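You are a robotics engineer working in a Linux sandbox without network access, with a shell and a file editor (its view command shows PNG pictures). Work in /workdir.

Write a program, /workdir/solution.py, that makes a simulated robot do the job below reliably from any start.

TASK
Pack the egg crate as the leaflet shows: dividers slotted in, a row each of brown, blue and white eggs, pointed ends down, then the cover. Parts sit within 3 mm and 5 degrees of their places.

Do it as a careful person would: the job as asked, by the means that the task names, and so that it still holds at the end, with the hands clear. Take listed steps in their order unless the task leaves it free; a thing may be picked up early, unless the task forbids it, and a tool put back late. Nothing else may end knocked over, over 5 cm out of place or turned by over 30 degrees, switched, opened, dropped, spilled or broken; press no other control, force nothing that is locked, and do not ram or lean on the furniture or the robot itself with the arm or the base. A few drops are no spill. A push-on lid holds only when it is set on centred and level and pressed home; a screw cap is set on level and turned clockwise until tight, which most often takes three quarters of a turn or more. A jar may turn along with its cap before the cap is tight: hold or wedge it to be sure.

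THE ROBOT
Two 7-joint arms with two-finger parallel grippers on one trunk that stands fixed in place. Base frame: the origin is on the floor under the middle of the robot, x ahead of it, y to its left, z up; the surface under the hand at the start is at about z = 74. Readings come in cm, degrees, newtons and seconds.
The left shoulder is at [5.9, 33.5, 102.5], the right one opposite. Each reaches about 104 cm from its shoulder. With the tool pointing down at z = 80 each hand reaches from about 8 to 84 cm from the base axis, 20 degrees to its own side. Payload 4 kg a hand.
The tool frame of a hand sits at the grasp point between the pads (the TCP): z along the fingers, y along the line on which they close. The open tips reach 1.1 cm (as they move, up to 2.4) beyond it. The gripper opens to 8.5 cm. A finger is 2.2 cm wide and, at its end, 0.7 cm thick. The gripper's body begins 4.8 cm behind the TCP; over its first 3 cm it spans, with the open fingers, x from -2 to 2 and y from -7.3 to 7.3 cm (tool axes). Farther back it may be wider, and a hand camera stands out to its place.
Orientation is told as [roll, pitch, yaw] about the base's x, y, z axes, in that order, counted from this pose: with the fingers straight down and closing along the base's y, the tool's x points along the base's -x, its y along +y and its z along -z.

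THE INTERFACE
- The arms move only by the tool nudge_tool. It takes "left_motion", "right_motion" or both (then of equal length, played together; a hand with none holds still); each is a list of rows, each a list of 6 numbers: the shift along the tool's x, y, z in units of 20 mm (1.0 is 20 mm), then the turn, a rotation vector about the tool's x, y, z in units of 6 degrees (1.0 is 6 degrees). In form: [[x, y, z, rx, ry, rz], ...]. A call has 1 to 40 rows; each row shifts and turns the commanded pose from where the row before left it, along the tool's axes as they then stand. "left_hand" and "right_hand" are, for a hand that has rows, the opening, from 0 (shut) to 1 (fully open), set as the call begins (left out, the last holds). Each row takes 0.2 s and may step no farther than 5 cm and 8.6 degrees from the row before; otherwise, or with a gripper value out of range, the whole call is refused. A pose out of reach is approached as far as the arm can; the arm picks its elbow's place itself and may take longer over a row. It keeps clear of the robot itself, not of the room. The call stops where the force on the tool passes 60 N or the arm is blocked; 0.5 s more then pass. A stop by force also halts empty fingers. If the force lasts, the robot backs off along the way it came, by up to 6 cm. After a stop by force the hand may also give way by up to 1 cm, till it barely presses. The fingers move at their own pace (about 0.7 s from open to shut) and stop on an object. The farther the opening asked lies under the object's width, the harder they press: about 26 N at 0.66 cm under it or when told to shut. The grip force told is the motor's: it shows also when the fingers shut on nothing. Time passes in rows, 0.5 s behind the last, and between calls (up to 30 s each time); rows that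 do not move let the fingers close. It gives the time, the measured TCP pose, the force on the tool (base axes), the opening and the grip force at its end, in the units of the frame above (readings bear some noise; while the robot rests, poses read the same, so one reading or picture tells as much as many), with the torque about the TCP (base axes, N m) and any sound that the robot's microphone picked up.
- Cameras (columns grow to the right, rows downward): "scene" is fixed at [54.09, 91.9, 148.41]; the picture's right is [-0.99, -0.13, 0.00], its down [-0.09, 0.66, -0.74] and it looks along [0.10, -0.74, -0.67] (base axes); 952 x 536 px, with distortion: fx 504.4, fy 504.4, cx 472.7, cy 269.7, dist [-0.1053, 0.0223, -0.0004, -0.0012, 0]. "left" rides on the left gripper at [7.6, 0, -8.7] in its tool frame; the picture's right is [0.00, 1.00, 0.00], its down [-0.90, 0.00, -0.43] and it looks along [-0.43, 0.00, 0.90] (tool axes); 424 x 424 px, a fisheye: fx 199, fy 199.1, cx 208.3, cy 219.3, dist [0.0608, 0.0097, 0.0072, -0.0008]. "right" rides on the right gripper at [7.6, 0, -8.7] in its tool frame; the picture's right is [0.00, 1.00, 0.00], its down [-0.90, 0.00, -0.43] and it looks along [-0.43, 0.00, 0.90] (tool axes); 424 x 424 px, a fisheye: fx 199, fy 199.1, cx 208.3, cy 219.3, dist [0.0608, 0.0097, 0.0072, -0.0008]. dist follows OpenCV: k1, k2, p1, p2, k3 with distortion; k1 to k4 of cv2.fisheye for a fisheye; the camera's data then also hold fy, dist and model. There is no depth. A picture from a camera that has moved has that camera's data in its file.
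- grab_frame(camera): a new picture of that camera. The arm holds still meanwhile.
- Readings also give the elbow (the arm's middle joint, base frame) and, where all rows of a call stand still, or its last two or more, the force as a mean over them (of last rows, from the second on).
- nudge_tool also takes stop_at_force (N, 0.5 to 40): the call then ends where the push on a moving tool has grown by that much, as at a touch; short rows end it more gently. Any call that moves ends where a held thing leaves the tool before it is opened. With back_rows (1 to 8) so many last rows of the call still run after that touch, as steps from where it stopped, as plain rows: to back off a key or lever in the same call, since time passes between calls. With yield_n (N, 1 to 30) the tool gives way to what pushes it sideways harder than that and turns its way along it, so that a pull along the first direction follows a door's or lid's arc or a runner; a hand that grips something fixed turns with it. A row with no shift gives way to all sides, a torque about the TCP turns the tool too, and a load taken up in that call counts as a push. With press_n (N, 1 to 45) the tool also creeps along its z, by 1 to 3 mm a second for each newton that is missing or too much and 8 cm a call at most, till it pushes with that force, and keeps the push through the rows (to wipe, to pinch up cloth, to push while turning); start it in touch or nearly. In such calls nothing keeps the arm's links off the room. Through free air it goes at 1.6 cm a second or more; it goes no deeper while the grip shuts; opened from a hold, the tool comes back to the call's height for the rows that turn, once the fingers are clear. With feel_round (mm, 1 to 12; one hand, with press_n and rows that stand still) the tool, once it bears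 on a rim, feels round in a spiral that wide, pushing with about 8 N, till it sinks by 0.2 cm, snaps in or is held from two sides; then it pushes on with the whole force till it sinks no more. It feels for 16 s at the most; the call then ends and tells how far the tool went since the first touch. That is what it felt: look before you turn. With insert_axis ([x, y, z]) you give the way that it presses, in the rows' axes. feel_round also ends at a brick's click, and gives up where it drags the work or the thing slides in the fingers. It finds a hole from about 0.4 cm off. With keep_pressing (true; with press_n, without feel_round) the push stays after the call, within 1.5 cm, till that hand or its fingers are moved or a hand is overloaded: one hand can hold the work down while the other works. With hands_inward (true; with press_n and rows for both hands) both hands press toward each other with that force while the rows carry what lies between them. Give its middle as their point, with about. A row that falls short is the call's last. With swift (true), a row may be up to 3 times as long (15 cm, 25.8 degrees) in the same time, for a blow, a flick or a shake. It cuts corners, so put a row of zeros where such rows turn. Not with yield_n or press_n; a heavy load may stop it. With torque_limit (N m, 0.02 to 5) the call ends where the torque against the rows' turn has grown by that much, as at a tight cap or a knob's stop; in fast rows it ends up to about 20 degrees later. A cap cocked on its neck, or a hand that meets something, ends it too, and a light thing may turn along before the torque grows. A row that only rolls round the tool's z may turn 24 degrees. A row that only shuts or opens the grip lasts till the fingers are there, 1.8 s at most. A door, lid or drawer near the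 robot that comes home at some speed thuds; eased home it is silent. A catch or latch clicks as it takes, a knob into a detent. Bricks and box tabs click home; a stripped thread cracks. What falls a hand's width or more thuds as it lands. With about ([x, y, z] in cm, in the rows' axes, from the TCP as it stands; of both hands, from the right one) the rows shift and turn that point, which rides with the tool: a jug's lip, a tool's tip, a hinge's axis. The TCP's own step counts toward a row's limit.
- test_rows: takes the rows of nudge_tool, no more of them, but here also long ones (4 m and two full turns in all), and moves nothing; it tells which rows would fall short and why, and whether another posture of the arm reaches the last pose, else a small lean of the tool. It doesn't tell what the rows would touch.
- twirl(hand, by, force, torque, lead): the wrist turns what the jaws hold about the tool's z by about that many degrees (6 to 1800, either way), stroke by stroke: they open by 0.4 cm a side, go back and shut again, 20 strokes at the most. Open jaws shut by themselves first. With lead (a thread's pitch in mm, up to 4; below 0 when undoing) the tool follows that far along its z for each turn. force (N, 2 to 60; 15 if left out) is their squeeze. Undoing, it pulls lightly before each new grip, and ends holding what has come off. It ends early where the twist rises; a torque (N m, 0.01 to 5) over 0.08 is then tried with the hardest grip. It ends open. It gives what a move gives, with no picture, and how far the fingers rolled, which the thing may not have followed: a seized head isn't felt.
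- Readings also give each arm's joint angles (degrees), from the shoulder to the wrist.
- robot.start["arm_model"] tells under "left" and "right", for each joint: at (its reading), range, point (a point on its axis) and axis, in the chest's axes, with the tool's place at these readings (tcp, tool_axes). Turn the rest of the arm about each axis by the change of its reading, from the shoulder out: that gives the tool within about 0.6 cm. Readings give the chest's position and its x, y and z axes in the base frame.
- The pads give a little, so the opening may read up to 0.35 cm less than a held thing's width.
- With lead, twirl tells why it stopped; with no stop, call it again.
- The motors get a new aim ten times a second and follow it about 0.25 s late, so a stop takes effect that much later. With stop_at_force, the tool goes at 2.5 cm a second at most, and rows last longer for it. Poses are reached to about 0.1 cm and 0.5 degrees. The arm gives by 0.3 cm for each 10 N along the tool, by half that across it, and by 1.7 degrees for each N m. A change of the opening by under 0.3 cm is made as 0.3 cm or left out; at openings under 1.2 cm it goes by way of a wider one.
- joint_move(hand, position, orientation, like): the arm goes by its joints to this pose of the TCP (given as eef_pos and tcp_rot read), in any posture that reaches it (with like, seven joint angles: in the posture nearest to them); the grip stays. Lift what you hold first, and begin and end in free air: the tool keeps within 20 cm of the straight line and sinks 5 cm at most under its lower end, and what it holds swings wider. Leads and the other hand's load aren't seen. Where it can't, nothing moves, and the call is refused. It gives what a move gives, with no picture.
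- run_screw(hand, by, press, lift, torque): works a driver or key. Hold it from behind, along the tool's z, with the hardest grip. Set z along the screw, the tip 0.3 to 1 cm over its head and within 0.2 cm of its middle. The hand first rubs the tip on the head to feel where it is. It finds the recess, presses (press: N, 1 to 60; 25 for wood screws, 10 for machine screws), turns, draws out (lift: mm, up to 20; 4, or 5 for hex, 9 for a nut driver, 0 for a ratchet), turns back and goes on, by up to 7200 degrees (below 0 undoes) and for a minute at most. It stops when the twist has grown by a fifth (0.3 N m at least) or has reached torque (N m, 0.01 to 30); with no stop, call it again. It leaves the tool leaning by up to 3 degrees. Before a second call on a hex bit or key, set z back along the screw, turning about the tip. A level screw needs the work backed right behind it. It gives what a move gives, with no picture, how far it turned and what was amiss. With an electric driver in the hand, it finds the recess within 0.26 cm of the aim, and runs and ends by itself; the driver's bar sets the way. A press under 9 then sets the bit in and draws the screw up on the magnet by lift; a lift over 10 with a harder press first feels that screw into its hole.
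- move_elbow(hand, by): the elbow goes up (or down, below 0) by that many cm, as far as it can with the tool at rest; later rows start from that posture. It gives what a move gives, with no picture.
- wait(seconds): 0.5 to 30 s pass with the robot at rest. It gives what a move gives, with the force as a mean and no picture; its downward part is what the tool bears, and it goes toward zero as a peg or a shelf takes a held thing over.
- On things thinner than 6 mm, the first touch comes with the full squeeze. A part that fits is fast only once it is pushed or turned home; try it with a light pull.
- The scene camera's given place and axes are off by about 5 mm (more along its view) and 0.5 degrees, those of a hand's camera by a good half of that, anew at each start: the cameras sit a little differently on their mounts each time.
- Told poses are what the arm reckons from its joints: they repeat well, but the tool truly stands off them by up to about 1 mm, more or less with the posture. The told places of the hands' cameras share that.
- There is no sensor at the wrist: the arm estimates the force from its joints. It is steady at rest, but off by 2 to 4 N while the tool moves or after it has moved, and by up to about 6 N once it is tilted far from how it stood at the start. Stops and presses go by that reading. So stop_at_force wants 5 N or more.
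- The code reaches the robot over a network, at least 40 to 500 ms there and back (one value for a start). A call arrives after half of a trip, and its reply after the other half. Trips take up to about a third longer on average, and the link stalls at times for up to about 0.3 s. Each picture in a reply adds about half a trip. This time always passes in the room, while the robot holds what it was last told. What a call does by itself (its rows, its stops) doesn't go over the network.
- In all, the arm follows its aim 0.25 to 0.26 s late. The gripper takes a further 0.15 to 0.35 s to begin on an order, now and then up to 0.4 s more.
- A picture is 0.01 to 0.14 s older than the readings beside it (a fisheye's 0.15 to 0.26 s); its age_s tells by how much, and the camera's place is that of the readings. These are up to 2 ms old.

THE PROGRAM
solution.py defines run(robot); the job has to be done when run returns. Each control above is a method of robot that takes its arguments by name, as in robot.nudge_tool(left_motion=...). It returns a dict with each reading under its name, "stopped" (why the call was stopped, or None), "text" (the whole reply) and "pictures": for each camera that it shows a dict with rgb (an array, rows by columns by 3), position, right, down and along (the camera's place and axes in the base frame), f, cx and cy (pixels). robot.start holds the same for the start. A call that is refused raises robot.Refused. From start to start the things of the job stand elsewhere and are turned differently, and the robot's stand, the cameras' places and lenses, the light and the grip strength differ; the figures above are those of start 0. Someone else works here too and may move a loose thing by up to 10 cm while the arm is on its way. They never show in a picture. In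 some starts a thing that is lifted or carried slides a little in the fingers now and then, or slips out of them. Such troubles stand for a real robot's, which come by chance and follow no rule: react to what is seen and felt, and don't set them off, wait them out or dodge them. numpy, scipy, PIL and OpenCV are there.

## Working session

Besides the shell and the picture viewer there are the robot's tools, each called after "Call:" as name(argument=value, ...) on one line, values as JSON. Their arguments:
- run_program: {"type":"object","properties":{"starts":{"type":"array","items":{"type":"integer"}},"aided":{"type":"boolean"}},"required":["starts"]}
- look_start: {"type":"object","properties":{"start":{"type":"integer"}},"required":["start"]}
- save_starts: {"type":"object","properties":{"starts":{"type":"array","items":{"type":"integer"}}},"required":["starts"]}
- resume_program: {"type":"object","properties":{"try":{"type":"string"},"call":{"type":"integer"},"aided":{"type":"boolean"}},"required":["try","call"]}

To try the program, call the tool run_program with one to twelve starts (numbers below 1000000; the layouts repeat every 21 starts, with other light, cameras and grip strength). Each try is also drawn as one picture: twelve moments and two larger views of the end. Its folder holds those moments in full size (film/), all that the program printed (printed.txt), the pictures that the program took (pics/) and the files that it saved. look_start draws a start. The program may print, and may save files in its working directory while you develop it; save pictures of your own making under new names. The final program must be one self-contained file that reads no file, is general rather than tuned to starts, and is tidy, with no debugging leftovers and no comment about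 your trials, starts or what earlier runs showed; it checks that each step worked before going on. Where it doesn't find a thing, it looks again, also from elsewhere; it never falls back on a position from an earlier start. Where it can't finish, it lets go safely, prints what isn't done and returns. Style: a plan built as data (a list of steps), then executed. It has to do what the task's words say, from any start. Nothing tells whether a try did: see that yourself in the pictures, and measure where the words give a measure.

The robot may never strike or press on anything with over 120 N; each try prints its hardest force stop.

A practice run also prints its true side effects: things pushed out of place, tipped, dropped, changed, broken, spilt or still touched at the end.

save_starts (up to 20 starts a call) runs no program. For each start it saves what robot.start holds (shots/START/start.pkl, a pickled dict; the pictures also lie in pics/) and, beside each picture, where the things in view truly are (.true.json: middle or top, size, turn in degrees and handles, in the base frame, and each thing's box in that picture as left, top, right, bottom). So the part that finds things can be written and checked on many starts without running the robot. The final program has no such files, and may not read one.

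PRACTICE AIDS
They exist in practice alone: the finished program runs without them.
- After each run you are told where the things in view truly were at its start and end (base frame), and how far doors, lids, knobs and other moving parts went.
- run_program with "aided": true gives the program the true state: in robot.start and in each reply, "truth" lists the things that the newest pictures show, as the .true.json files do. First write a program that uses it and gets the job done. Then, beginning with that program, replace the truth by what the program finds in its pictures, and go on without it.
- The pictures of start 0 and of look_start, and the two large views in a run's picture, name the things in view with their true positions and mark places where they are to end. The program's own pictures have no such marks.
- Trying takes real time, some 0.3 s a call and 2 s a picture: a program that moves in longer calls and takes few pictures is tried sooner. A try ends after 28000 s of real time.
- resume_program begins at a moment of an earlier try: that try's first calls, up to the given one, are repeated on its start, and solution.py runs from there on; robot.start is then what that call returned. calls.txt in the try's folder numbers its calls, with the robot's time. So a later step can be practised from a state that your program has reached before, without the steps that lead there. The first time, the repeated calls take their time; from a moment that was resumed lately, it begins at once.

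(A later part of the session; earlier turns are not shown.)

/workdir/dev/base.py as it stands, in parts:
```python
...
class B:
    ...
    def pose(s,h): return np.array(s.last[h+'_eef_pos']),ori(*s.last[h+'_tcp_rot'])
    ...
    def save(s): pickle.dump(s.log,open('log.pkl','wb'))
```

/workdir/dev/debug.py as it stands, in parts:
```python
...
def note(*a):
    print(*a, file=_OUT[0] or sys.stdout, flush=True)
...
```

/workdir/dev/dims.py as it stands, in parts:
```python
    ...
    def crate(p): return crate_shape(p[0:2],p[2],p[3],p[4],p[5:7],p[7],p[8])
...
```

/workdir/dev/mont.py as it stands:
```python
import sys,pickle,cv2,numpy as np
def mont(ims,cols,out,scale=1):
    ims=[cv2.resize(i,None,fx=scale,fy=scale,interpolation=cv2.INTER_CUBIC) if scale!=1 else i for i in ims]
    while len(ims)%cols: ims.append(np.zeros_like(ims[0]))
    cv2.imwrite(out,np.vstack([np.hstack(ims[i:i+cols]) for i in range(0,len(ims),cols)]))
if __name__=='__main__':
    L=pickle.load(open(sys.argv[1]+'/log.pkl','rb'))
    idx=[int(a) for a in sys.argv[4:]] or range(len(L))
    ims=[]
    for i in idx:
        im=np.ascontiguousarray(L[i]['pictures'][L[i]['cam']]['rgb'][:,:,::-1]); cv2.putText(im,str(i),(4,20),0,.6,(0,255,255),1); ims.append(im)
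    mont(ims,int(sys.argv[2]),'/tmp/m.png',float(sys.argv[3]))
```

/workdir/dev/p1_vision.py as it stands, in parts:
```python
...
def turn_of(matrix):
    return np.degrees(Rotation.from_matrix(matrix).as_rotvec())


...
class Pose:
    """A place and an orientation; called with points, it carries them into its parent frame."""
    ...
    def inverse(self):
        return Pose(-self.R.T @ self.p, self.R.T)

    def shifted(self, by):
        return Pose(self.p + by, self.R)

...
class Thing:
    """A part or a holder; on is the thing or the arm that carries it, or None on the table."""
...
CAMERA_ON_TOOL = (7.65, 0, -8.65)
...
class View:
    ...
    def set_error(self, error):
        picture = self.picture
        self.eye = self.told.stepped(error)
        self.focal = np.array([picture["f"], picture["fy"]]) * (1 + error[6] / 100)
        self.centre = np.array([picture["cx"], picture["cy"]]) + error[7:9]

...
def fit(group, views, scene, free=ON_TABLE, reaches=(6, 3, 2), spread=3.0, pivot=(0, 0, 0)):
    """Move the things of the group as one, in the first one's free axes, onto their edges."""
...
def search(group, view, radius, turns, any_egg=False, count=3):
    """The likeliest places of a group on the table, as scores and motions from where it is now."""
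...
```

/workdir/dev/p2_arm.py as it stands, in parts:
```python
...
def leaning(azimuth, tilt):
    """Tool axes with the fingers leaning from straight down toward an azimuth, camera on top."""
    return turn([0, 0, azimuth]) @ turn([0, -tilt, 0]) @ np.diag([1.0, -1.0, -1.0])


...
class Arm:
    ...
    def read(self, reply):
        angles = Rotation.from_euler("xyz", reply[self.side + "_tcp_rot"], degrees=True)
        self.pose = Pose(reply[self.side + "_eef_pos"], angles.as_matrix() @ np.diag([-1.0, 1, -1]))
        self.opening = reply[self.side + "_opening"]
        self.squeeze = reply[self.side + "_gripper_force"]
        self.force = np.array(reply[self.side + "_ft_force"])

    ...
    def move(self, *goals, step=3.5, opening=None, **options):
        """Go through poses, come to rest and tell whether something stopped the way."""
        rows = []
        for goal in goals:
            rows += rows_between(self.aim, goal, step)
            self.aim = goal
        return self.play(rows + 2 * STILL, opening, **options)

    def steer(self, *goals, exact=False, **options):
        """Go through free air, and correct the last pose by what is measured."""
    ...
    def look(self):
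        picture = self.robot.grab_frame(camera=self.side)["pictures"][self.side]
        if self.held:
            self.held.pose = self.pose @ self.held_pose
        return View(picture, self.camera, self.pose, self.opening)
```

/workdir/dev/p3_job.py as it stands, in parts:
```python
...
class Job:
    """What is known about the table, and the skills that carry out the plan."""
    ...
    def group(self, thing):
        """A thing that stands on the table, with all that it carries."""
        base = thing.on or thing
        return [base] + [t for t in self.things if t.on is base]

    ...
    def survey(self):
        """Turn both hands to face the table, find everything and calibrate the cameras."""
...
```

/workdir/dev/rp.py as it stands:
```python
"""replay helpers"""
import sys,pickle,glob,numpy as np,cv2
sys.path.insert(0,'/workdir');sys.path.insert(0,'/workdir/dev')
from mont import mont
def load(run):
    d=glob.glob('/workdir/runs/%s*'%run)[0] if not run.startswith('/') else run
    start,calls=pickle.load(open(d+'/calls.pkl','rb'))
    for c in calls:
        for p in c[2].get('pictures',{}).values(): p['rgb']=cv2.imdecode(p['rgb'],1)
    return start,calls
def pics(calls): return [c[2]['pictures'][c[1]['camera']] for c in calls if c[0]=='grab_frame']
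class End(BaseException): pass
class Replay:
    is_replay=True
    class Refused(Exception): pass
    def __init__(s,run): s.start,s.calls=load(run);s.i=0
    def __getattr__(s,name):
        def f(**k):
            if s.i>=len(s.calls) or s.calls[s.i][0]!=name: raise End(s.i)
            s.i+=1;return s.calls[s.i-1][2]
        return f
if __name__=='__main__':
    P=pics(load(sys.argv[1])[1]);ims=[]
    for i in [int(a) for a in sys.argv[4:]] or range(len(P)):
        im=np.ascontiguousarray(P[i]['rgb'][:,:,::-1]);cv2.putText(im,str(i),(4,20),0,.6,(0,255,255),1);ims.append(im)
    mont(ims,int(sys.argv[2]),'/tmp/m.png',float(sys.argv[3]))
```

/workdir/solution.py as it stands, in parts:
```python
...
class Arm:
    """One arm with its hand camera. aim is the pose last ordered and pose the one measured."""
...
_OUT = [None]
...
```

```bash
cd /workdir && for s in 1 3 14; do echo == $s; grep -E "^STEP|placed|in hand|egg z|down|PRINT|measure|!!" runs/009_start$s/notes.txt | awk '/^STEP/{printf "\n"} {gsub(/ +/," "); printf "%s |", $0}' | sed 's/stopped: stopped in row[^|]*/STOP/g; s/measure //g' | cut -c1-330; echo; done
```

```text
== 1

STEP far long divider | long <53.77 42.35 75.71 y-74.0 t0.0> 0.62/121 True | in hand [ 0.01 0.04 -0.02] [0. 0.45 0.24] 0.94/82 | down [ 0.01 0.02 -0.02] [ 0.3 -1.3 0.2] | long <75.40 17.41 76.51 y-93.2 t0.0> 0.54/131 True | placed <0.06 -0.01 0.00 y-0.2 t0.0> |
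STEP near long divider | long <50.52 41.46 75.71 y-73.9 t0.0> 0.75/122 True | in hand [ 0.05 0.02 -0.03] [0. 0.56 0.01] 0.96/83 | down [ 0.02 -0.01 -0.04] [-0.2 -1. 1.1] | long <69.85 17.75 76.51 y-93.1 t0.0> 0.56/126 True | placed <0.03 0.01 0.00 y-0.1 t0.0> |
STEP middle short divider | short <51.24 0.56 75.71 y-100.3 t0.0> 0.60/98 True | in hand [0.05 0.08 0. ] [-0. -0.07 0.36] 0.94/49 | down [ 0.1 -0.04 0.01] [ 0.1 -0.5 -1.6] | short <72.77 17.63 76.51 y-2.7 t0.0> 0.62/95 True | placed <0.00 -0.01 0.00 y0.1 t0.0> |
STEP right short divider | short <54.65 -0.02 75.71 y-99.7 t0.0> 0.57/98 True | in hand [ 0.06 0.06 -0. ] [-0. -0.03 0.16] 0.92/50 | down [ 0.06 -0.04 -0. ] [ 0.2 -1.1 -0.6] | short <72.60 12.00 76.51 y-2.6 t0.0> 0.61/89 True | placed <0.00 -0.01 0.00 y0.0 t0.0> |
STEP left short divider | short <47.96 1.12 75.71 y-99.5 t0.0> 0.60/98 True | in hand [ 0.02 0.04 -0. ] [-0. 0.01 0.26] 0.96/49 | down [ 0.06 -0.01 -0. ] [ 2.2 -0.5 -1.2] | short <73.31 23.19 76.51 y-2.7 t0.0> 0.69/87 True | placed <0.00 -0.01 0.00 y0.1 t0.0> |
STEP brown egg 2 | brown <63.48 -11.15 77.81 y-87.8 t0.7> 1.00/64 True | egg z -0.20 | in hand [ 0.05 0. -0.2 ] [ 0. -0. 0.] 0.90/40 | down [ 0.03 0.05 -0.1 ] [ 1.6 -0.6 -1.7] | brown <78.71 20.04 77.81 y-92.9 t0.6> 1.00/64 True | placed <0.01 0.01 -0.00 y-0.0 t0.6> |
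STEP brown egg 1 | brown <76.13 -4.25 77.81 y-87.9 t0.0> 1.00/64 True | egg z -0.16 | in hand [ 0.07 -0.01 -0.16] [ 0. -0. 0.] 0.87/39 | down [-0.06 0. -0.01] [ 2.1 0.2 -1.7] | brown <79.03 25.60 77.81 y-93.0 t0.3> 1.00/64 True | placed <0.00 0.00 -0.00 y-0.0 t0.3> |
STEP brown egg 3 | brown <70.14 -17.30 77.81 y-87.8 t0.6> 1.00/64 True | egg z -0.24 | in hand [ 0.05 -0.02 -0.24] [ 0. -0. 0.] 0.84/43 | down [-0.01 0.02 -0.14] [-1.6 -1.9 -3.6] | brown <78.44 14.54 77.81 y-92.7 t1.3> 0.92/64 True | placed <-0.03 0.00 -0.00 y0.0 t1.3> |
STEP brown egg 4 | brown <63.93 -23.96 77.79 y-88.1 t0.7> 1.00/64 True | egg z -0.15 | in hand [-0.06 -0.01 -0.15] [-0. -0. -0.] 0.95/37 | down [-0.03 0.05 -0.04] [-0.3 -1.2 0.5] | brown <78.08 8.81 77.79 y-93.0 t2.9> 0.98/64 True | placed <0.01 -0.06 -0.00 y0.0 t2.9> |
STEP blue egg 3 | blue <63.74 -17.59 77.79 y-88.0 t0.5> 1.00/64 True | egg z -0.07 | in hand [ 0.03 -0.02 -0.07] [ 0. -0. 0.] 0.94/35 | down [-0.04 0. -0.06] [0.7 0.4 2.6] | blue <72.85 14.72 77.79 y-93.0 t0.3> 1.00/64 True | placed <-0.00 -0.00 -0.00 y-0.0 t0.3> |
STEP blue egg 4 | blue <76.75 -23.48 77.79 y-87.8 t0.6> 1.00/64 True | egg z -0.10 | in hand [ 0.03 -0. -0.1 ] [-0. 0. -0.] 0.95/37 | down [-0. -0.02 -0.06] [ 0.3 -0.8 1.9] | blue <72.50 9.18 77.79 y-93.1 t3.2> 0.95/64 True | placed <-0.06 -0.03 -0.00 y-0.0 t3.2> |
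STEP blue egg 2 | blue <76.35 -10.68 77.81 y-87.7 t1.2> 1.00/64 True | egg z -0.06 | in hand [-0.02 -0.01 -0.06] [ 0. -0. -0.] 1.00/37 | down [-0.01 0.01 0.01] [ 1.9 -0.5 -1. ] | blue <73.10 20.33 77.81 y-92.9 t0.6> 1.00/64 True | placed <0.00 0.01 -0.00 y-0.0 t0.6> |
STEP blue egg 1 | blue <69.72 -4.48 77.81 y-87.9 t0.1> 1.00/64 True | egg z -0.11 | in hand [ 0.01 0.05 -0.11] [ 0. -0. 0.] 0.95/39 | down [ 0.02 0.01 -0.04] [ 1.3 -0.6 -1.1] | blue <73.38 25.93 77.81 y-92.9 t1.1> 1.00/64 True | placed <0.02 0.00 -0.00 y-0.0 t1.1> |
STEP white egg 2 | white <69.91 -10.95 77.79 y-88.1 t0.5> 1.00/64 True | egg z -0.11 | in hand [-0.01 0.04 -0.11] [ 0. -0. -0.] 1.00/35 | down [ 0. -0.01 -0.07] [ 0.8 -0.5 2.3] | white <67.57 20.64 77.79 y-93.1 t0.0> 1.00/64 True | placed <-0.00 0.00 -0.00 y-0.0 t0.0> |
STEP white egg 1 | white <63.33 -4.71 77.81 y-87.9 t0.7> 1.00/64 True | egg z -0.13 | in hand [-0.02 0.04 -0.13] [-0. -0. 0.] 0.95/39 | down [ 0.01 0.02 -0.1 ] [ 0.6 -0.1 -1.2] | white <67.83 26.25 77.81 y-92.9 t1.0> 1.00/64 True | placed <0.02 0.01 -0.00 y-0.0 t1.0> |
STEP white egg 3 | white <76.54 -17.06 77.79 y-89.0 t0.4> 1.00/64 True | egg z -0.08 | in hand [ 0.04 0.03 -0.08] [ 0. -0. -0.] 1.00/34 | down [-0.01 -0.01 -0.01] [ 1.9 -1.3 1.4] | white <67.26 15.04 77.79 y-93.0 t0.4> 1.00/64 True | placed <-0.01 -0.00 -0.00 y-0.0 t0.4> |
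STEP white egg 4 | white <70.39 -23.66 77.79 y-88.7 t0.4> 1.00/64 True | egg z -0.11 | in hand [ 0.06 0.01 -0.11] [0. 0. 0.] 0.97/36 | down [ 0.01 0.01 -0.13] [1.5 0.6 2.4] | white <66.92 9.47 77.79 y-93.0 t0.8> 1.00/64 True | placed <-0.02 -0.01 -0.00 y-0.0 t0.8> |
STEP cover | cover <71.91 48.69 74.01 y-85.6 t0.0> 0.78/563 True | in hand [ 0.06 0.02 -0.02] [-0. 0.06 0. ] 0.71/374 | down [0.01 0.04 0.17] [-1.9 -0.2 2.7] | cover <73.02 17.55 76.21 y-92.9 t0.0> 0.61/300 True | placed <0.02 0.00 0.00 y-0.0 t0.0> |

== 3

STEP far long divider | long <49.76 30.54 75.72 y-107.4 t0.0> 0.31/126 True | in hand [ 0.05 0.01 -0.02] [ 0. -0.27 -0.18] 0.91/78 | down [0.06 0.09 0.04] [ 0.2 1.7 -0.6] | long <75.72 14.08 76.52 y-82.6 t0.0> 0.37/137 True | placed <0.01 -0.03 0.00 y-0.1 t0.0> |
STEP near long divider | long <52.99 29.51 75.72 y-107.6 t0.0> 0.44/125 True | in hand [-0.01 0.04 -0.01] [ 0. -0.05 -0.26] 0.97/78 | down [-0.02 -0.08 0. ] [-2.1 1.7 0.8] | long <70.24 13.20 76.52 y-82.7 t0.0> 0.72/128 True | placed <0.10 -0.00 0.00 y-0.2 t0.0> |
STEP middle short divider | short <50.95 -4.30 75.72 y-79.3 t0.0> 0.26/98 True | in hand [ 0.02 0.04 -0.01] [-0. 0.02 -0.21] 0.96/49 | down [0.09 0.04 0.02] [-0.6 2.7 -0.4] | short <73.10 13.63 76.52 y7.5 t0.0> 0.21/100 True | placed <-0.01 -0.05 0.00 y-0.0 t0.0> |
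STEP right short divider | short <47.68 -4.87 75.72 y-79.6 t0.0> 0.24/95 True | in hand [ 0.08 -0.05 -0. ] [-0. -0.05 -0.26] 0.96/51 | down [ 0.09 -0. 0.03] [0.3 0.8 3.6] | short <73.98 8.02 76.52 y7.4 t0.0> 0.15/98 True | placed <-0.00 -0.12 0.00 y-0.4 t0.0> |
STEP left short divider | short <54.38 -3.68 75.72 y-79.9 t0.0> 0.33/91 True | in hand [-0.02 0. -0.01] [ 0. 0.1 -0.1] 0.98/48 | down [0.02 0. 0.04] [0. 2.3 1.8] | short <72.54 19.21 76.52 y7.7 t0.0> 0.12/96 False | placed <-0.00 -0.14 0.00 y0.1 t0.0> |
STEP brown egg 2 | brown <64.33 -15.60 77.82 y-87.8 t0.6> 1.00/64 True | egg z -0.13 | in hand [ 0.04 -0.02 -0.13] [ 0. -0. -0.] 0.76/41 | down [ 0.05 -0.04 -0.08] [-0.1 0.7 1.3] | brown <78.41 17.32 77.82 y-82.5 t2.2> 1.00/64 True | placed <0.03 -0.04 -0.00 y0.0 t2.2> |
STEP brown egg 1 | brown <76.83 -8.66 77.82 y-87.9 t0.9> 1.00/64 True | egg z -0.12 | in hand [ 0.03 0.04 -0.12] [-0. -0. -0.] 0.90/39 | down [ 0.02 -0.06 -0.02] [-2.7 -1.1 0.2] | brown <77.70 22.82 77.82 y-82.5 t5.3> 1.00/64 True | placed <0.10 -0.04 -0.01 y0.1 t5.3> |
STEP brown egg 3 | brown <70.89 -21.66 77.84 y-87.6 t0.1> 1.00/64 True | egg z -0.17 | in hand [-0.03 0.02 -0.17] [ 0. 0. -0.] 0.87/39 | down [-0.08 -0.01 0.01] [-1. 1.2 0.3] | brown <79.16 11.69 77.83 y-82.1 t3.6> 1.00/64 True | placed <0.08 -0.01 -0.00 y0.0 t3.6> |
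STEP brown egg 4 | brown <64.79 -28.31 77.84 y-87.5 t0.1> 1.00/64 True | egg z -0.07 | in hand [ 0. 0.02 -0.07] [0. 0. 0.] 0.89/35 | down [-0.02 -0.03 -0.03] [-1.4 2.7 1.4] | brown <79.87 6.14 77.83 y-82.2 t2.1> 1.00/64 True | placed <0.03 -0.03 -0.00 y0.0 t2.1> |
STEP blue egg 3 | blue <64.57 -21.98 77.84 y-87.5 t0.2> 1.00/64 True | egg z -0.03 | in hand [ 0.06 0.04 -0.03] [-0. -0. 0.] 1.00/38 | down [ 0.02 -0.04 -0.1 ] [-0.2 2. 0.8] | blue <73.58 10.95 77.83 y-82.2 t2.4> 1.00/64 True | placed <0.05 -0.02 -0.00 y0.0 t2.4> |
STEP blue egg 4 | blue <77.59 -27.81 77.84 y-87.4 t0.3> 1.00/64 True | egg z -0.16 | in hand [-0.06 0.05 -0.16] [-0. 0. -0.] 1.00/38 | down [-0. -0.03 0.02] [-1.3 1.7 0.6] | blue <74.24 5.41 77.83 y-82.2 t4.0> 1.00/64 True | placed <0.03 -0.08 -0.00 y0.0 t4.0> |
STEP blue egg 2 | blue <77.10 -15.02 77.84 y-87.5 t0.8> 1.00/64 True | egg z -0.03 | in hand [ 0.03 -0.03 -0.03] [0. 0. 0.] 0.94/35 | down [-0.02 0. 0.02] [-0.7 1. 0.2] | blue <72.82 16.51 77.83 y-82.2 t2.0> 1.00/64 True | placed <0.04 -0.01 -0.00 y0.0 t2.0> |
STEP blue egg 1 | blue <70.46 -8.89 77.82 y-87.8 t0.4> 1.00/64 True | egg z -0.05 | in hand [ 0.03 0.01 -0.05] [-0. 0. 0.] 0.92/38 | down [-0. -0.07 0.01] [-1.1 1.3 -1.7] | blue <72.15 22.02 77.82 y-82.6 t5.3> 1.00/64 True | placed <0.11 0.00 -0.01 y-0.0 t5.3> |
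STEP white egg 2 | white <70.68 -15.29 77.84 y-87.5 t0.9> 1.00/64 True | egg z -0.06 | in hand [ 0.02 0.03 -0.06] [ 0. 0. -0.] 0.95/38 | down [-0.03 -0.06 -0.08] [-1.1 0.7 -0.3] | white <67.29 15.78 77.84 y-82.2 t1.4> 1.00/64 True | placed <0.03 -0.02 -0.00 y0.0 t1.4> |
STEP white egg 1 | white <64.06 -9.17 77.82 y-87.8 t0.1> 1.00/64 True | egg z -0.14 | in hand [ 0.07 0.02 -0.14] [ 0. -0. 0.] 0.90/42 | down [-0.05 -0.06 -0.03] [-0.9 -1.2 1. ] | white <66.71 21.31 77.81 y-82.8 t7.0> 1.00/64 True | placed <0.11 0.10 -0.01 y-0.2 t7.0> |
STEP white egg 3 | white <77.39 -21.43 77.84 y-88.3 t0.4> 1.00/64 True | egg z -0.02 | in hand [-0.02 -0.01 -0.02] [0. 0. 0.] 0.92/36 | down [-0.05 0.02 0. ] [-1.2 1.6 0.3] | white <68.03 10.24 77.84 y-82.2 t0.5> 1.00/64 True | placed <0.01 0.01 -0.00 y-0.0 t0.5> |
STEP white egg 4 | white <71.25 -28.03 77.84 y-87.8 t0.4> 1.00/64 True | egg z -0.06 | in hand [ 0.02 0.01 -0.06] [ 0. -0. 0.] 0.95/40 | down [-0.06 -0. -0.03] [-1. 2. 0.] | white <68.75 4.72 77.84 y-82.3 t1.4> 1.00/64 True | placed <-0.01 -0.03 -0.00 y-0.0 t1.4> |
STEP cover | cover <70.63 46.94 74.02 y-78.3 t0.0> 0.78/529 True | in hand [ 0.02 0.02 -0.02] [ 0. 0.18 -0.23] 0.65/378 | down [-0.03 0.01 0.19] [ 0.3 -0.8 1.8] | cover <73.25 13.71 76.22 y-82.6 t0.0> 0.48/292 True | placed <0.05 -0.00 0.00 y-0.1 t0.0> |

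== 14

STEP far long divider | long <51.32 37.96 75.72 y-70.4 t0.0> 0.43/124 True | in hand [ 0.09 -0.07 0.01] [-0. -0.03 -0.19] 0.97/79 | down [-0.01 0.02 -0.01] [0. 0.3 1.1] | long <71.20 15.82 76.52 y-86.0 t0.0> 0.63/126 True | placed <-0.04 -0.01 0.00 y-0.2 t0.0> |
STEP near long divider | long <48.06 36.78 75.72 y-70.4 t0.0> 0.56/122 True | in hand [ 0.19 0.05 -0.02] [-0. 0.22 -0.23] 0.96/82 | down [-0.05 -0.03 0.07] [ 0.5 -0.6 5.2] | long <65.59 15.47 76.52 y-85.8 t0.0> 0.48/125 True | placed <0.02 -0.03 0.00 y-0.1 t0.0> |
STEP middle short divider | short <50.05 -12.03 75.72 y-79.7 t0.0> 0.34/93 True | in hand [ 0.04 0.01 -0. ] [ 0. -0.02 0.07] 0.98/53 | down [ 0.07 -0.02 0.02] [-0.1 0.4 1. ] | short <68.45 15.66 76.52 y3.9 t0.0> 0.53/91 True | placed <-0.02 -0.04 0.00 y-0.5 t0.0> |
STEP right short divider | short <46.70 -12.68 75.72 y-79.7 t0.0> 0.59/90 True | in hand [-0.03 0.04 -0.01] [ 0. 0.07 -0.03] 0.98/49 | down [0.01 0.04 0. ] [-0.1 0.3 2.5] | short <68.99 10.16 76.52 y4.6 t0.0> 0.34/86 True | placed <0.00 0.00 0.00 y-0.0 t0.0> |
STEP left short divider | short <53.46 -11.44 75.72 y-79.6 t0.0> 0.48/90 True | in hand [-0.02 0.07 -0.01] [ 0. 0.09 -0.16] 0.98/50 | down [0.03 0.03 0.14] [ 1.3 -1. 3.7] | short <68.15 21.37 76.52 y4.2 t0.0> 0.45/85 True | placed <0.00 -0.00 0.00 y-0.2 t0.0> |
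STEP brown egg 2 | brown <62.18 -13.04 77.82 y-88.2 t0.3> 1.00/64 True | egg z -0.12 | in hand [ 0. 0.03 -0.12] [ 0. -0. -0.] 0.86/36 | down [ 0.05 -0. -0.02] [0.7 0.1 0.4] | brown <73.93 18.95 77.82 y-85.5 t2.2> 0.98/64 True | placed <0.05 -0.00 -0.00 y0.0 t2.2> |
STEP brown egg 1 | brown <74.77 -6.21 77.82 y-88.4 t1.4> 1.00/64 True | egg z -0.19 | in hand [ 0.06 0.03 -0.19] [ 0. -0. 0.] 0.90/40 | down [-0.05 -0.03 -0.06] [-0.4 -1.2 -0.2] | brown <73.52 24.55 77.82 y-85.7 t1.2> 0.97/64 True | placed <0.03 -0.00 -0.00 y0.0 t1.2> |
STEP brown egg 3 | brown <68.75 -19.23 77.82 y-88.3 t0.1> 1.00/64 True | egg z -0.10 | in hand [ 0.02 0.04 -0.1 ] [ 0. 0. -0.] 0.87/39 | down [ 0.06 -0.03 0.05] [-1.4 -2.8 -0.1] | brown <74.35 13.44 77.82 y-85.5 t2.1> 1.00/64 True | placed <0.02 -0.04 -0.00 y0.0 t2.1> |
STEP brown egg 4 | brown <62.58 -25.76 77.84 y-88.1 t0.9> 1.00/64 True | egg z -0.23 | in hand [-0.07 0.02 -0.23] [ 0. -0. 0.] 0.90/39 | down [-0.08 0.01 -0.09] [-0.7 -0.4 -0.6] | brown <74.75 7.87 77.83 y-85.2 t3.8> 0.98/64 True | placed <0.06 -0.06 -0.00 y0.1 t3.8> |
STEP blue egg 3 | blue <62.38 -19.35 77.84 y-88.2 t0.2> 1.00/64 True | egg z -0.08 | in hand [ 0.01 0.03 -0.08] [-0. 0. -0.] 0.97/34 | down [-0.06 0.04 0. ] [-0.5 0.1 0.5] | blue <68.77 13.06 77.84 y-85.4 t0.9> 1.00/64 True | placed <0.00 -0.02 -0.00 y0.0 t0.9> |
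STEP blue egg 4 | blue <75.35 -25.33 77.84 y-88.0 t0.9> 1.00/64 True | egg z -0.12 | in hand [-0.06 0.04 -0.11] [-0. 0. 0.] 0.91/35 | down [-0.03 0.02 -0.07] [-1.8 -0.3 1.6] | blue <69.15 7.49 77.83 y-85.4 t3.6> 1.00/64 True | placed <-0.00 -0.08 -0.00 y-0.0 t3.6> |
STEP blue egg 2 | blue <74.98 -12.61 77.82 y-88.3 t0.5> 1.00/64 True | egg z -1.34 | in hand [ 0.06 0.14 -1.34] [-0. 0. -0.] 0.96/45 | egg z -0.06 | in hand [ 0.01 -0.01 -0.06] [ 0. -0. 0.] 0.86/44 | down [ 0.04 -0. 0.1 ] [ 1.3 -0.1 1.8] | blue <68.45 18.57 77.82 y-85.7 t4.5> 1.00/64 True | placed <0.04 0.09 -0.00 y-0.1 t4.5> |
STEP blue egg 1 | blue <68.37 -6.39 77.82 y-88.4 t1.1> 1.00/64 True | egg z -0.09 | in hand [ 0.01 0.06 -0.09] [ 0. -0. -0.] 0.94/35 | down [ 0.04 -0.01 -0.11] [-0.5 0. -0.5] | blue <67.92 24.16 77.82 y-85.6 t0.0> 1.00/64 True | placed <0.00 0.00 -0.00 y-0.0 t0.0> |
STEP white egg 2 | white <68.58 -12.76 77.82 y-88.4 t0.8> 1.00/64 True | egg z -0.09 | in hand [ 0.04 0. -0.09] [-0. -0. -0.] 1.00/36 | down [ 0. -0.03 -0.07] [ 0.1 -0.8 -0.6] | white <62.76 18.16 77.82 y-85.6 t0.3> 1.00/64 True | placed <-0.01 -0.00 -0.00 y-0.0 t0.3> |
STEP white egg 1 | white <61.99 -6.59 77.82 y-88.4 t0.3> 1.00/64 True | egg z -0.13 | in hand [ 0.02 0.03 -0.13] [-0. 0. 0.] 1.00/36 | down [-0.06 -0.02 -0.01] [ 0.5 -0.9 -0.3] | white <62.35 23.73 77.82 y-85.6 t0.2> 1.00/64 True | placed <0.00 0.00 -0.00 y-0.0 t0.2> |
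STEP white egg 3 | white <75.18 -18.92 77.84 y-88.5 t0.2> 1.00/64 True | egg z -0.04 | in hand [ 0.05 0.01 -0.04] [0. 0. 0.] 0.95/37 | down [ 0. 0.03 -0.04] [-2.4 -1.6 0.8] | white <63.18 12.63 77.84 y-85.4 t1.0> 1.00/64 True | placed <-0.01 -0.02 -0.00 y-0.0 t1.0> |
STEP white egg 4 | white <68.96 -25.53 77.84 y-88.2 t0.3> 1.00/64 True | egg z -0.21 | in hand [-0. 0.04 -0.21] [0. 0. 0.] 0.95/38 | down [ 0. 0. -0.13] [-2.3 0.4 -1.3] | white <63.63 7.09 77.84 y-85.4 t0.8> 1.00/64 True | placed <-0.01 -0.01 -0.00 y-0.0 t0.8> |
STEP cover | cover <70.58 45.70 74.02 y-98.2 t0.0> 0.77/492 True | in hand [0.01 0.05 0.05] [ 0. 0.03 -0.32] 0.71/363 | down [-0.03 0.04 0.23] [-1.7 -0.2 2.7] | cover <68.56 15.77 76.22 y-85.8 t0.0> 0.60/276 True | placed <0.04 0.03 0.00 y-0.2 t0.0> |
```

```bash
cd /workdir && cat > dev/t8.py <<'E'
"""crate drift over a run, by own fits and by truth"""
import sys,re;sys.path.insert(0,'/workdir/dev')
for run in sys.argv[1:]:
    last=None
    for l in open('/workdir/runs/%s/notes.txt'%run):
        if l.startswith('STEP'): print('\n'+l[5:-1].ljust(22),end='')
        m=re.search(r'picture \d+ (\w)',l)
        if m: h=m.group(1)
        m=re.search(r'agree crate <(\S+) (\S+) \S+ y(\S+) \S+ (\S+)',l)
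        if m and 'go' in globals(): print(h,*m.groups(),end=' | ')
        if l.startswith('STEP'): go=1
    del go
E
python3 dev/t8.py 009_start3; python3 dev/ov.py 009_start3 2 2 None 15 21 57 58
```

```text
far long divider      l 72.92 13.62 -82.4 0.82/420 | l 72.97 13.72 -82.5 0.69/545 | 
near long divider     l 72.97 13.71 -82.5 0.83/575 | l 73.00 13.66 -82.5 0.78/702 | 
middle short divider  l 72.99 13.68 -82.5 0.83/832 | l 73.10 13.69 -82.5 0.77/937 | 
right short divider   l 73.11 13.68 -82.4 0.74/906 | l 73.20 13.68 -82.2 0.66/1016 | 
left short divider    l 73.18 13.74 -82.3 0.68/1025 | l 73.26 13.80 -82.5 0.59/1126 | 
brown egg 2           l 73.25 13.80 -82.6 0.82/231 | l 73.26 13.85 -82.5 0.76/455 | 
brown egg 1           l 73.30 13.86 -82.7 0.76/889 | l 73.26 13.87 -82.6 0.72/1024 | 
brown egg 3           r 73.21 13.79 -82.2 0.77/593 | r 73.23 13.78 -82.2 0.74/792 | 
brown egg 4           r 73.21 13.78 -82.1 0.76/905 | r 73.21 13.73 -82.2 0.78/1038 | 
blue egg 3            r 73.23 13.80 -82.2 0.71/894 | r 73.22 13.78 -82.2 0.70/1079 | 
blue egg 4            r 73.21 13.80 -82.2 0.75/1121 | r 73.18 13.78 -82.2 0.75/1272 | 
blue egg 2            r 73.21 13.80 -82.1 0.78/555 | r 73.21 13.77 -82.2 0.76/758 | 
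blue egg 1            l 73.23 13.81 -82.7 0.74/1159 | l 73.21 13.81 -82.6 0.71/1307 | 
white egg 2           r 73.24 13.80 -82.2 0.75/965 | r 73.23 13.79 -82.2 0.73/1103 | 
white egg 1           l 73.22 13.80 -82.6 0.73/1307 | l 73.24 13.80 -82.6 0.69/1422 | 
white egg 3           r 73.20 13.70 -82.2 0.72/1248 | r 73.19 13.78 -82.2 0.73/1401 | 
white egg 4           r 73.20 13.79 -82.2 0.74/1358 | r 73.20 13.79 -82.2 0.74/1470 | 
cover                 l 73.21 13.74 -82.6 0.72/552 | l 73.25 13.76 -82.5 0.53/923 | l 73.25 13.76 -82.5 0.53/923 | l 73.97 8.23 -82.5 0.34/1110 | l 73.65 13.28 -93.8 0.14/965 | l 73.56 11.71 -82.8 0.25/1037 | 
```

View /tmp/m.png

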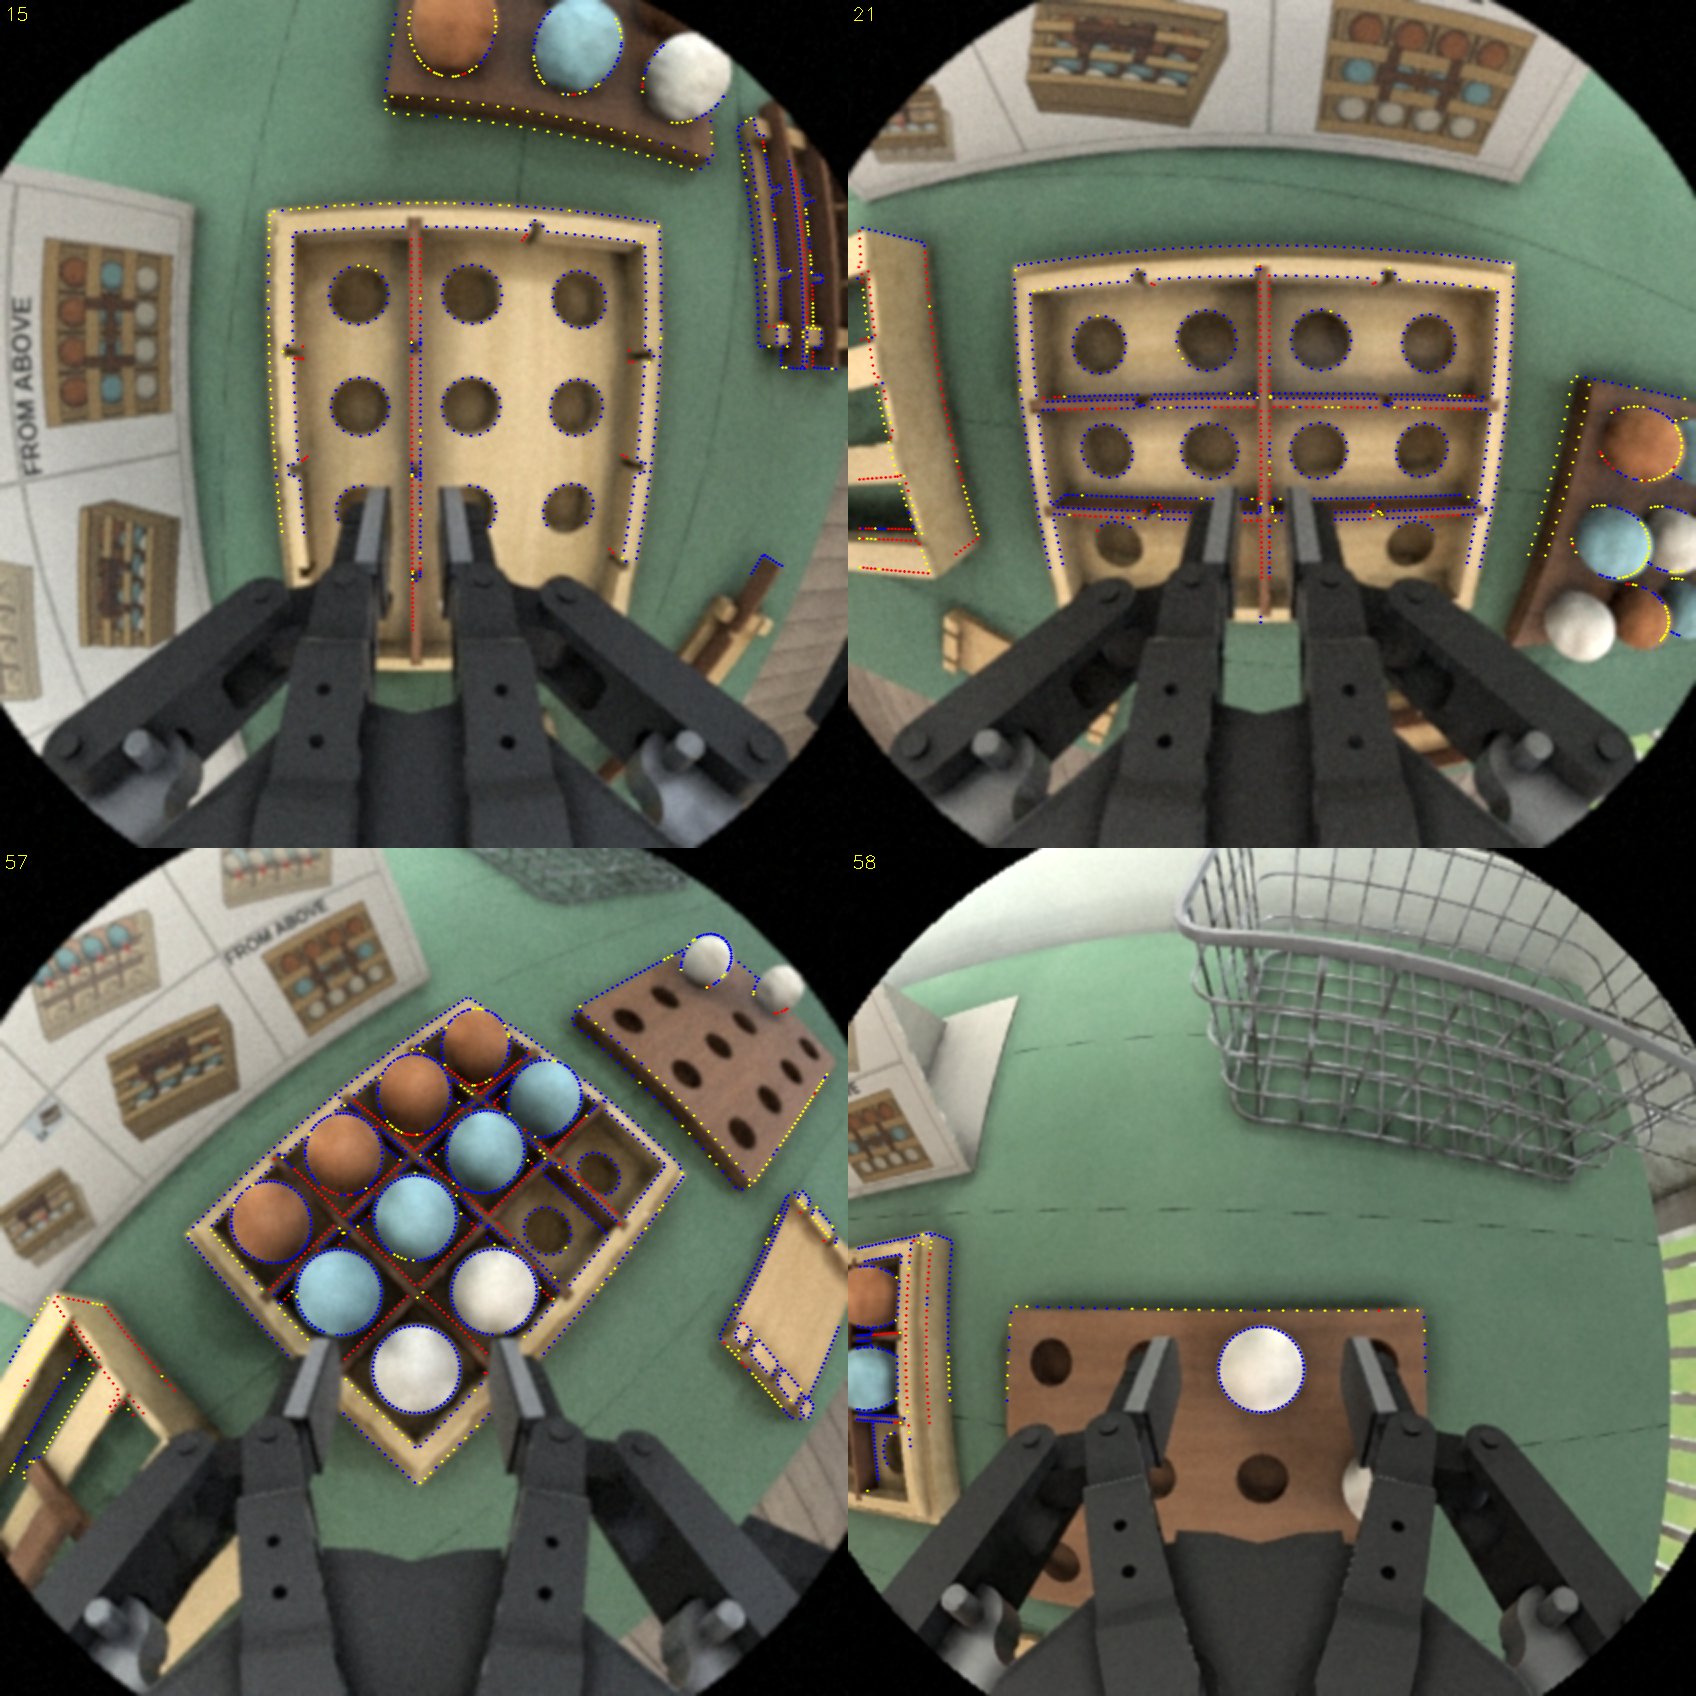

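```bash
cd /workdir && cat > dev/t9.py <<'E'
import sys;sys.path.insert(0,'/workdir/dev')
from rp import *
import solution as S
from scipy.spatial.transform import Rotation as Ro
S._OUT[0]=open('/dev/null','w')
D=[]
play=S.Arm.play
def pl(s,rows,*a,**k):
    before=s.pose;r=play(s,rows,*a,**k)
    if not r: D.append((s.side,s.aim,s.pose,before,len(rows),'stop_at_force' in k))
    return r
S.Arm.play=pl
for run in sys.argv[1:]:
    try: S.run(Replay(run))
    except End: pass
pickle.dump([(h,a.p,a.R,b.p,b.R,c.p,c.R,n,f) for h,a,b,c,n,f in D],open('/tmp/D.pkl','wb'))
E
python3 dev/t9.py 009_start1 009_start3 2>&1 | tail -2; cat > /tmp/a.py <<'E'
import pickle,numpy as np
from scipy.spatial.transform import Rotation as Ro
from PIL import Image,ImageDraw
D=pickle.load(open('/tmp/D.pkl','rb'))
A=np.array([d[1] for d in D]);P=np.array([d[3] for d in D]);E=P-A
print(len(D),E.mean(0),E.std(0))
rot=np.array([np.degrees(Ro.from_matrix(d[4]@d[2].T).as_rotvec()) for d in D]);print(rot.mean(0),rot.std(0))
im=Image.new('RGB',(1500,900),'white');dr=ImageDraw.Draw(im)
for k in range(3):
    for a,p,e,d in zip(A[:,k],P[:,k],E[:,k],D):
        c='red' if d[0]=='left' else 'blue'
        x=k*500+(a%0.1)*4500+20;y=150-e*800;dr.ellipse([x-1,y-1,x+1,y+1],fill=c)
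        x=k*500+(p%0.1)*4500+20;y=450-e*800;dr.ellipse([x-1,y-1,x+1,y+1],fill=c)
for k in range(3):
    for d,r in zip(D,rot):
        eu=Ro.from_matrix(d[2]@np.diag([-1.,1,-1])).as_euler('xyz',degrees=True);e2=Ro.from_matrix(d[4]@np.diag([-1.,1,-1])).as_euler('xyz',degrees=True)
        x=k*500+(eu[k]%0.5)*900+20;y=750-((e2[k]-eu[k]+180)%360-180)*150;dr.ellipse([x-1,y-1,x+1,y+1],fill='red' if d[0]=='left' else 'blue')
im.save('/tmp/m.png')
E
python3 /tmp/a.py
```

```text
499 [-0.00960682 -0.00145855  0.02223294] [0.05060376 0.04618113 0.05973162]
[0.01698935 0.00894251 0.00833888] [0.152359   0.15037923 0.17298749]
```

View /tmp/m.png

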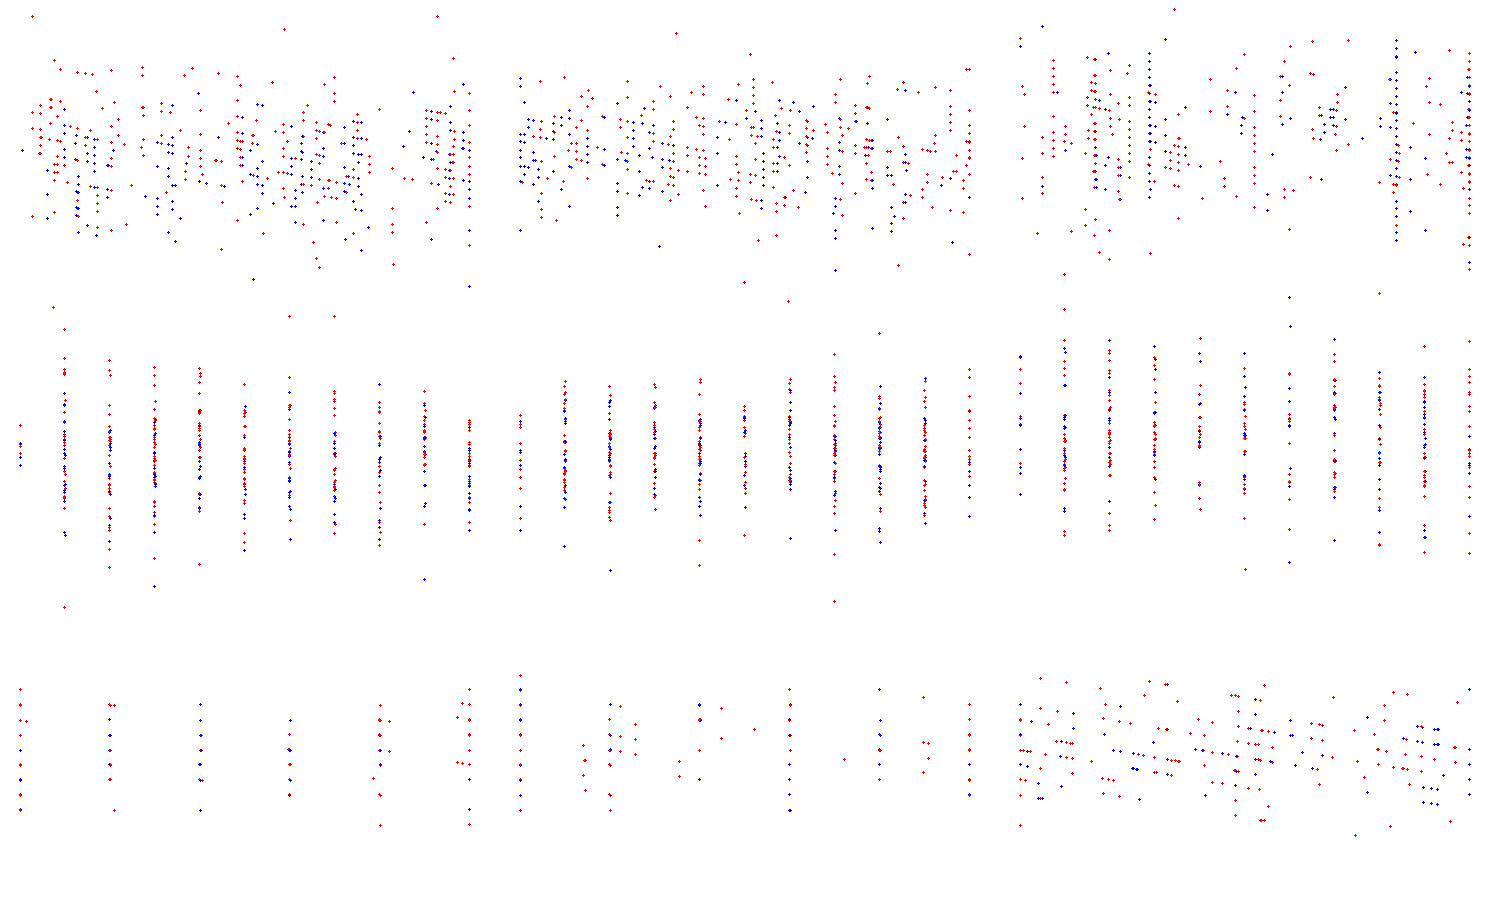

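```bash
cd /workdir && cat > dev/mk.py <<'E'
"""build a test program: mk.py file (file defines run)"""
import sys
s=''.join(open('/workdir/dev/'+f).read() for f in('p1_vision.py','p2_arm.py','p3_job.py'))+'\n'+open(sys.argv[1]).read()+open('/workdir/dev/debug.py').read()
open('/workdir/solution.py','w').write(s);compile(s,'solution.py','exec')
E
cat > dev/x_steps.py <<'E'
def run(robot):
    job = Job(robot); job.survey()
    arm = job.arms["left"]
    base = Pose(job.crate.pose.p + (-3, 0, 8), leaning(-20, 35))
    arm.steer(base)
    ref = None
    seq = [base.shifted(np.array([0.025, 0.015, -0.01]) * i) for i in range(12)]
    seq += [Pose(seq[-1].p, leaning(-20 + 0.07 * i, 35 + 0.12 * i)) for i in range(1, 10)]
    seq += [seq[-1]] * 3
    for goal in seq:
        arm.move(goal)
        v = arm.look()
        told = np.array(v.picture["position"]) - v.told.p
        v.told = Pose(goal(CAMERA_ON_TOOL), goal.R @ (ref if ref is not None else goal.R.T @ v.told.R)); v.set_error(arm.camera.error)
        if ref is None: ref = goal.R.T @ v.told.R
        twin = Thing("crate", job.crate.pose)
        fit([twin], [v], [], range(6), (3, 2, 2, 2))
        seen = job.crate.pose @ twin.pose.inverse() @ goal
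        note("X", goal.p, "read", arm.pose.p - goal.p, turn_of(arm.pose.R @ goal.R.T), "seen", seen.p - goal.p, turn_of(seen.R @ goal.R.T), "told", told)
E
python3 dev/mk.py dev/x_steps.py
```

```text
(no output)
```

Call:
run_program(starts=[1], aided=true)

```text
start 1: the program ran to its end; ended at 95 s after 79 calls; force stops 0; side effects: none; picture: runs/010_start1/film.png
truly, at the start (base frame, cm): egg crate middle [72.5, 17.6, 75.7], turned -93.0 degrees; long divider middle [50.4, 41.5, 75.7], turned -74.0 degrees; long divider middle [53.7, 42.4, 75.7], turned -74.0 degrees; short divider middle [47.8, 1.2, 75.7], turned -101.0 degrees; short divider middle [51.2, 0.6, 75.7], turned -101.0 degrees; short divider middle [54.5, -0.1, 75.7], turned -101.0 degrees; white egg middle [70.3, -23.7, 77.4], turned -88.0 degrees; white egg middle [63.2, -4.7, 77.4], turned -88.0 degrees; white egg middle [76.4, -17.1, 77.4], turned -88.0 degrees; white egg middle [69.8, -10.9, 77.4], turned -88.0 degrees; blue egg middle [63.6, -17.5, 77.4], turned -88.0 degrees; blue egg middle [76.7, -23.5, 77.4], turned -88.0 degrees; blue egg middle [69.6, -4.5, 77.4], turned -88.0 degrees; blue egg middle [76.2, -10.7, 77.4], turned -88.0 degrees; brown egg middle [70.0, -17.3, 77.4], turned -88.0 degrees; brown egg middle [63.4, -11.1, 77.4], turned -88.0 degrees
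truly, at the end (base frame, cm): egg crate middle [72.5, 17.6, 75.7], turned -93.0 degrees; long divider middle [50.4, 41.5, 75.7], turned -74.0 degrees; long divider middle [53.7, 42.4, 75.7], turned -74.0 degrees; short divider middle [47.8, 1.2, 75.7], turned -101.0 degrees; short divider middle [51.2, 0.6, 75.7], turned -101.0 degrees; short divider middle [54.5, -0.1, 75.7], turned -101.0 degrees; white egg middle [70.3, -23.7, 77.4], turned -88.0 degrees; white egg middle [63.2, -4.7, 77.4], turned -88.0 degrees; white egg middle [76.4, -17.1, 77.4], turned -88.0 degrees; white egg middle [69.8, -10.9, 77.4], turned -88.0 degrees; blue egg middle [63.6, -17.5, 77.4], turned -88.0 degrees; blue egg middle [76.7, -23.5, 77.4], turned -88.0 degrees; blue egg middle [69.6, -4.5, 77.4], turned -88.0 degrees; blue egg middle [76.2, -10.7, 77.4], turned -88.0 degrees; brown egg middle [70.0, -17.3, 77.4], turned -88.0 degrees; brown egg middle [63.4, -11.1, 77.4], turned -88.0 degrees
```

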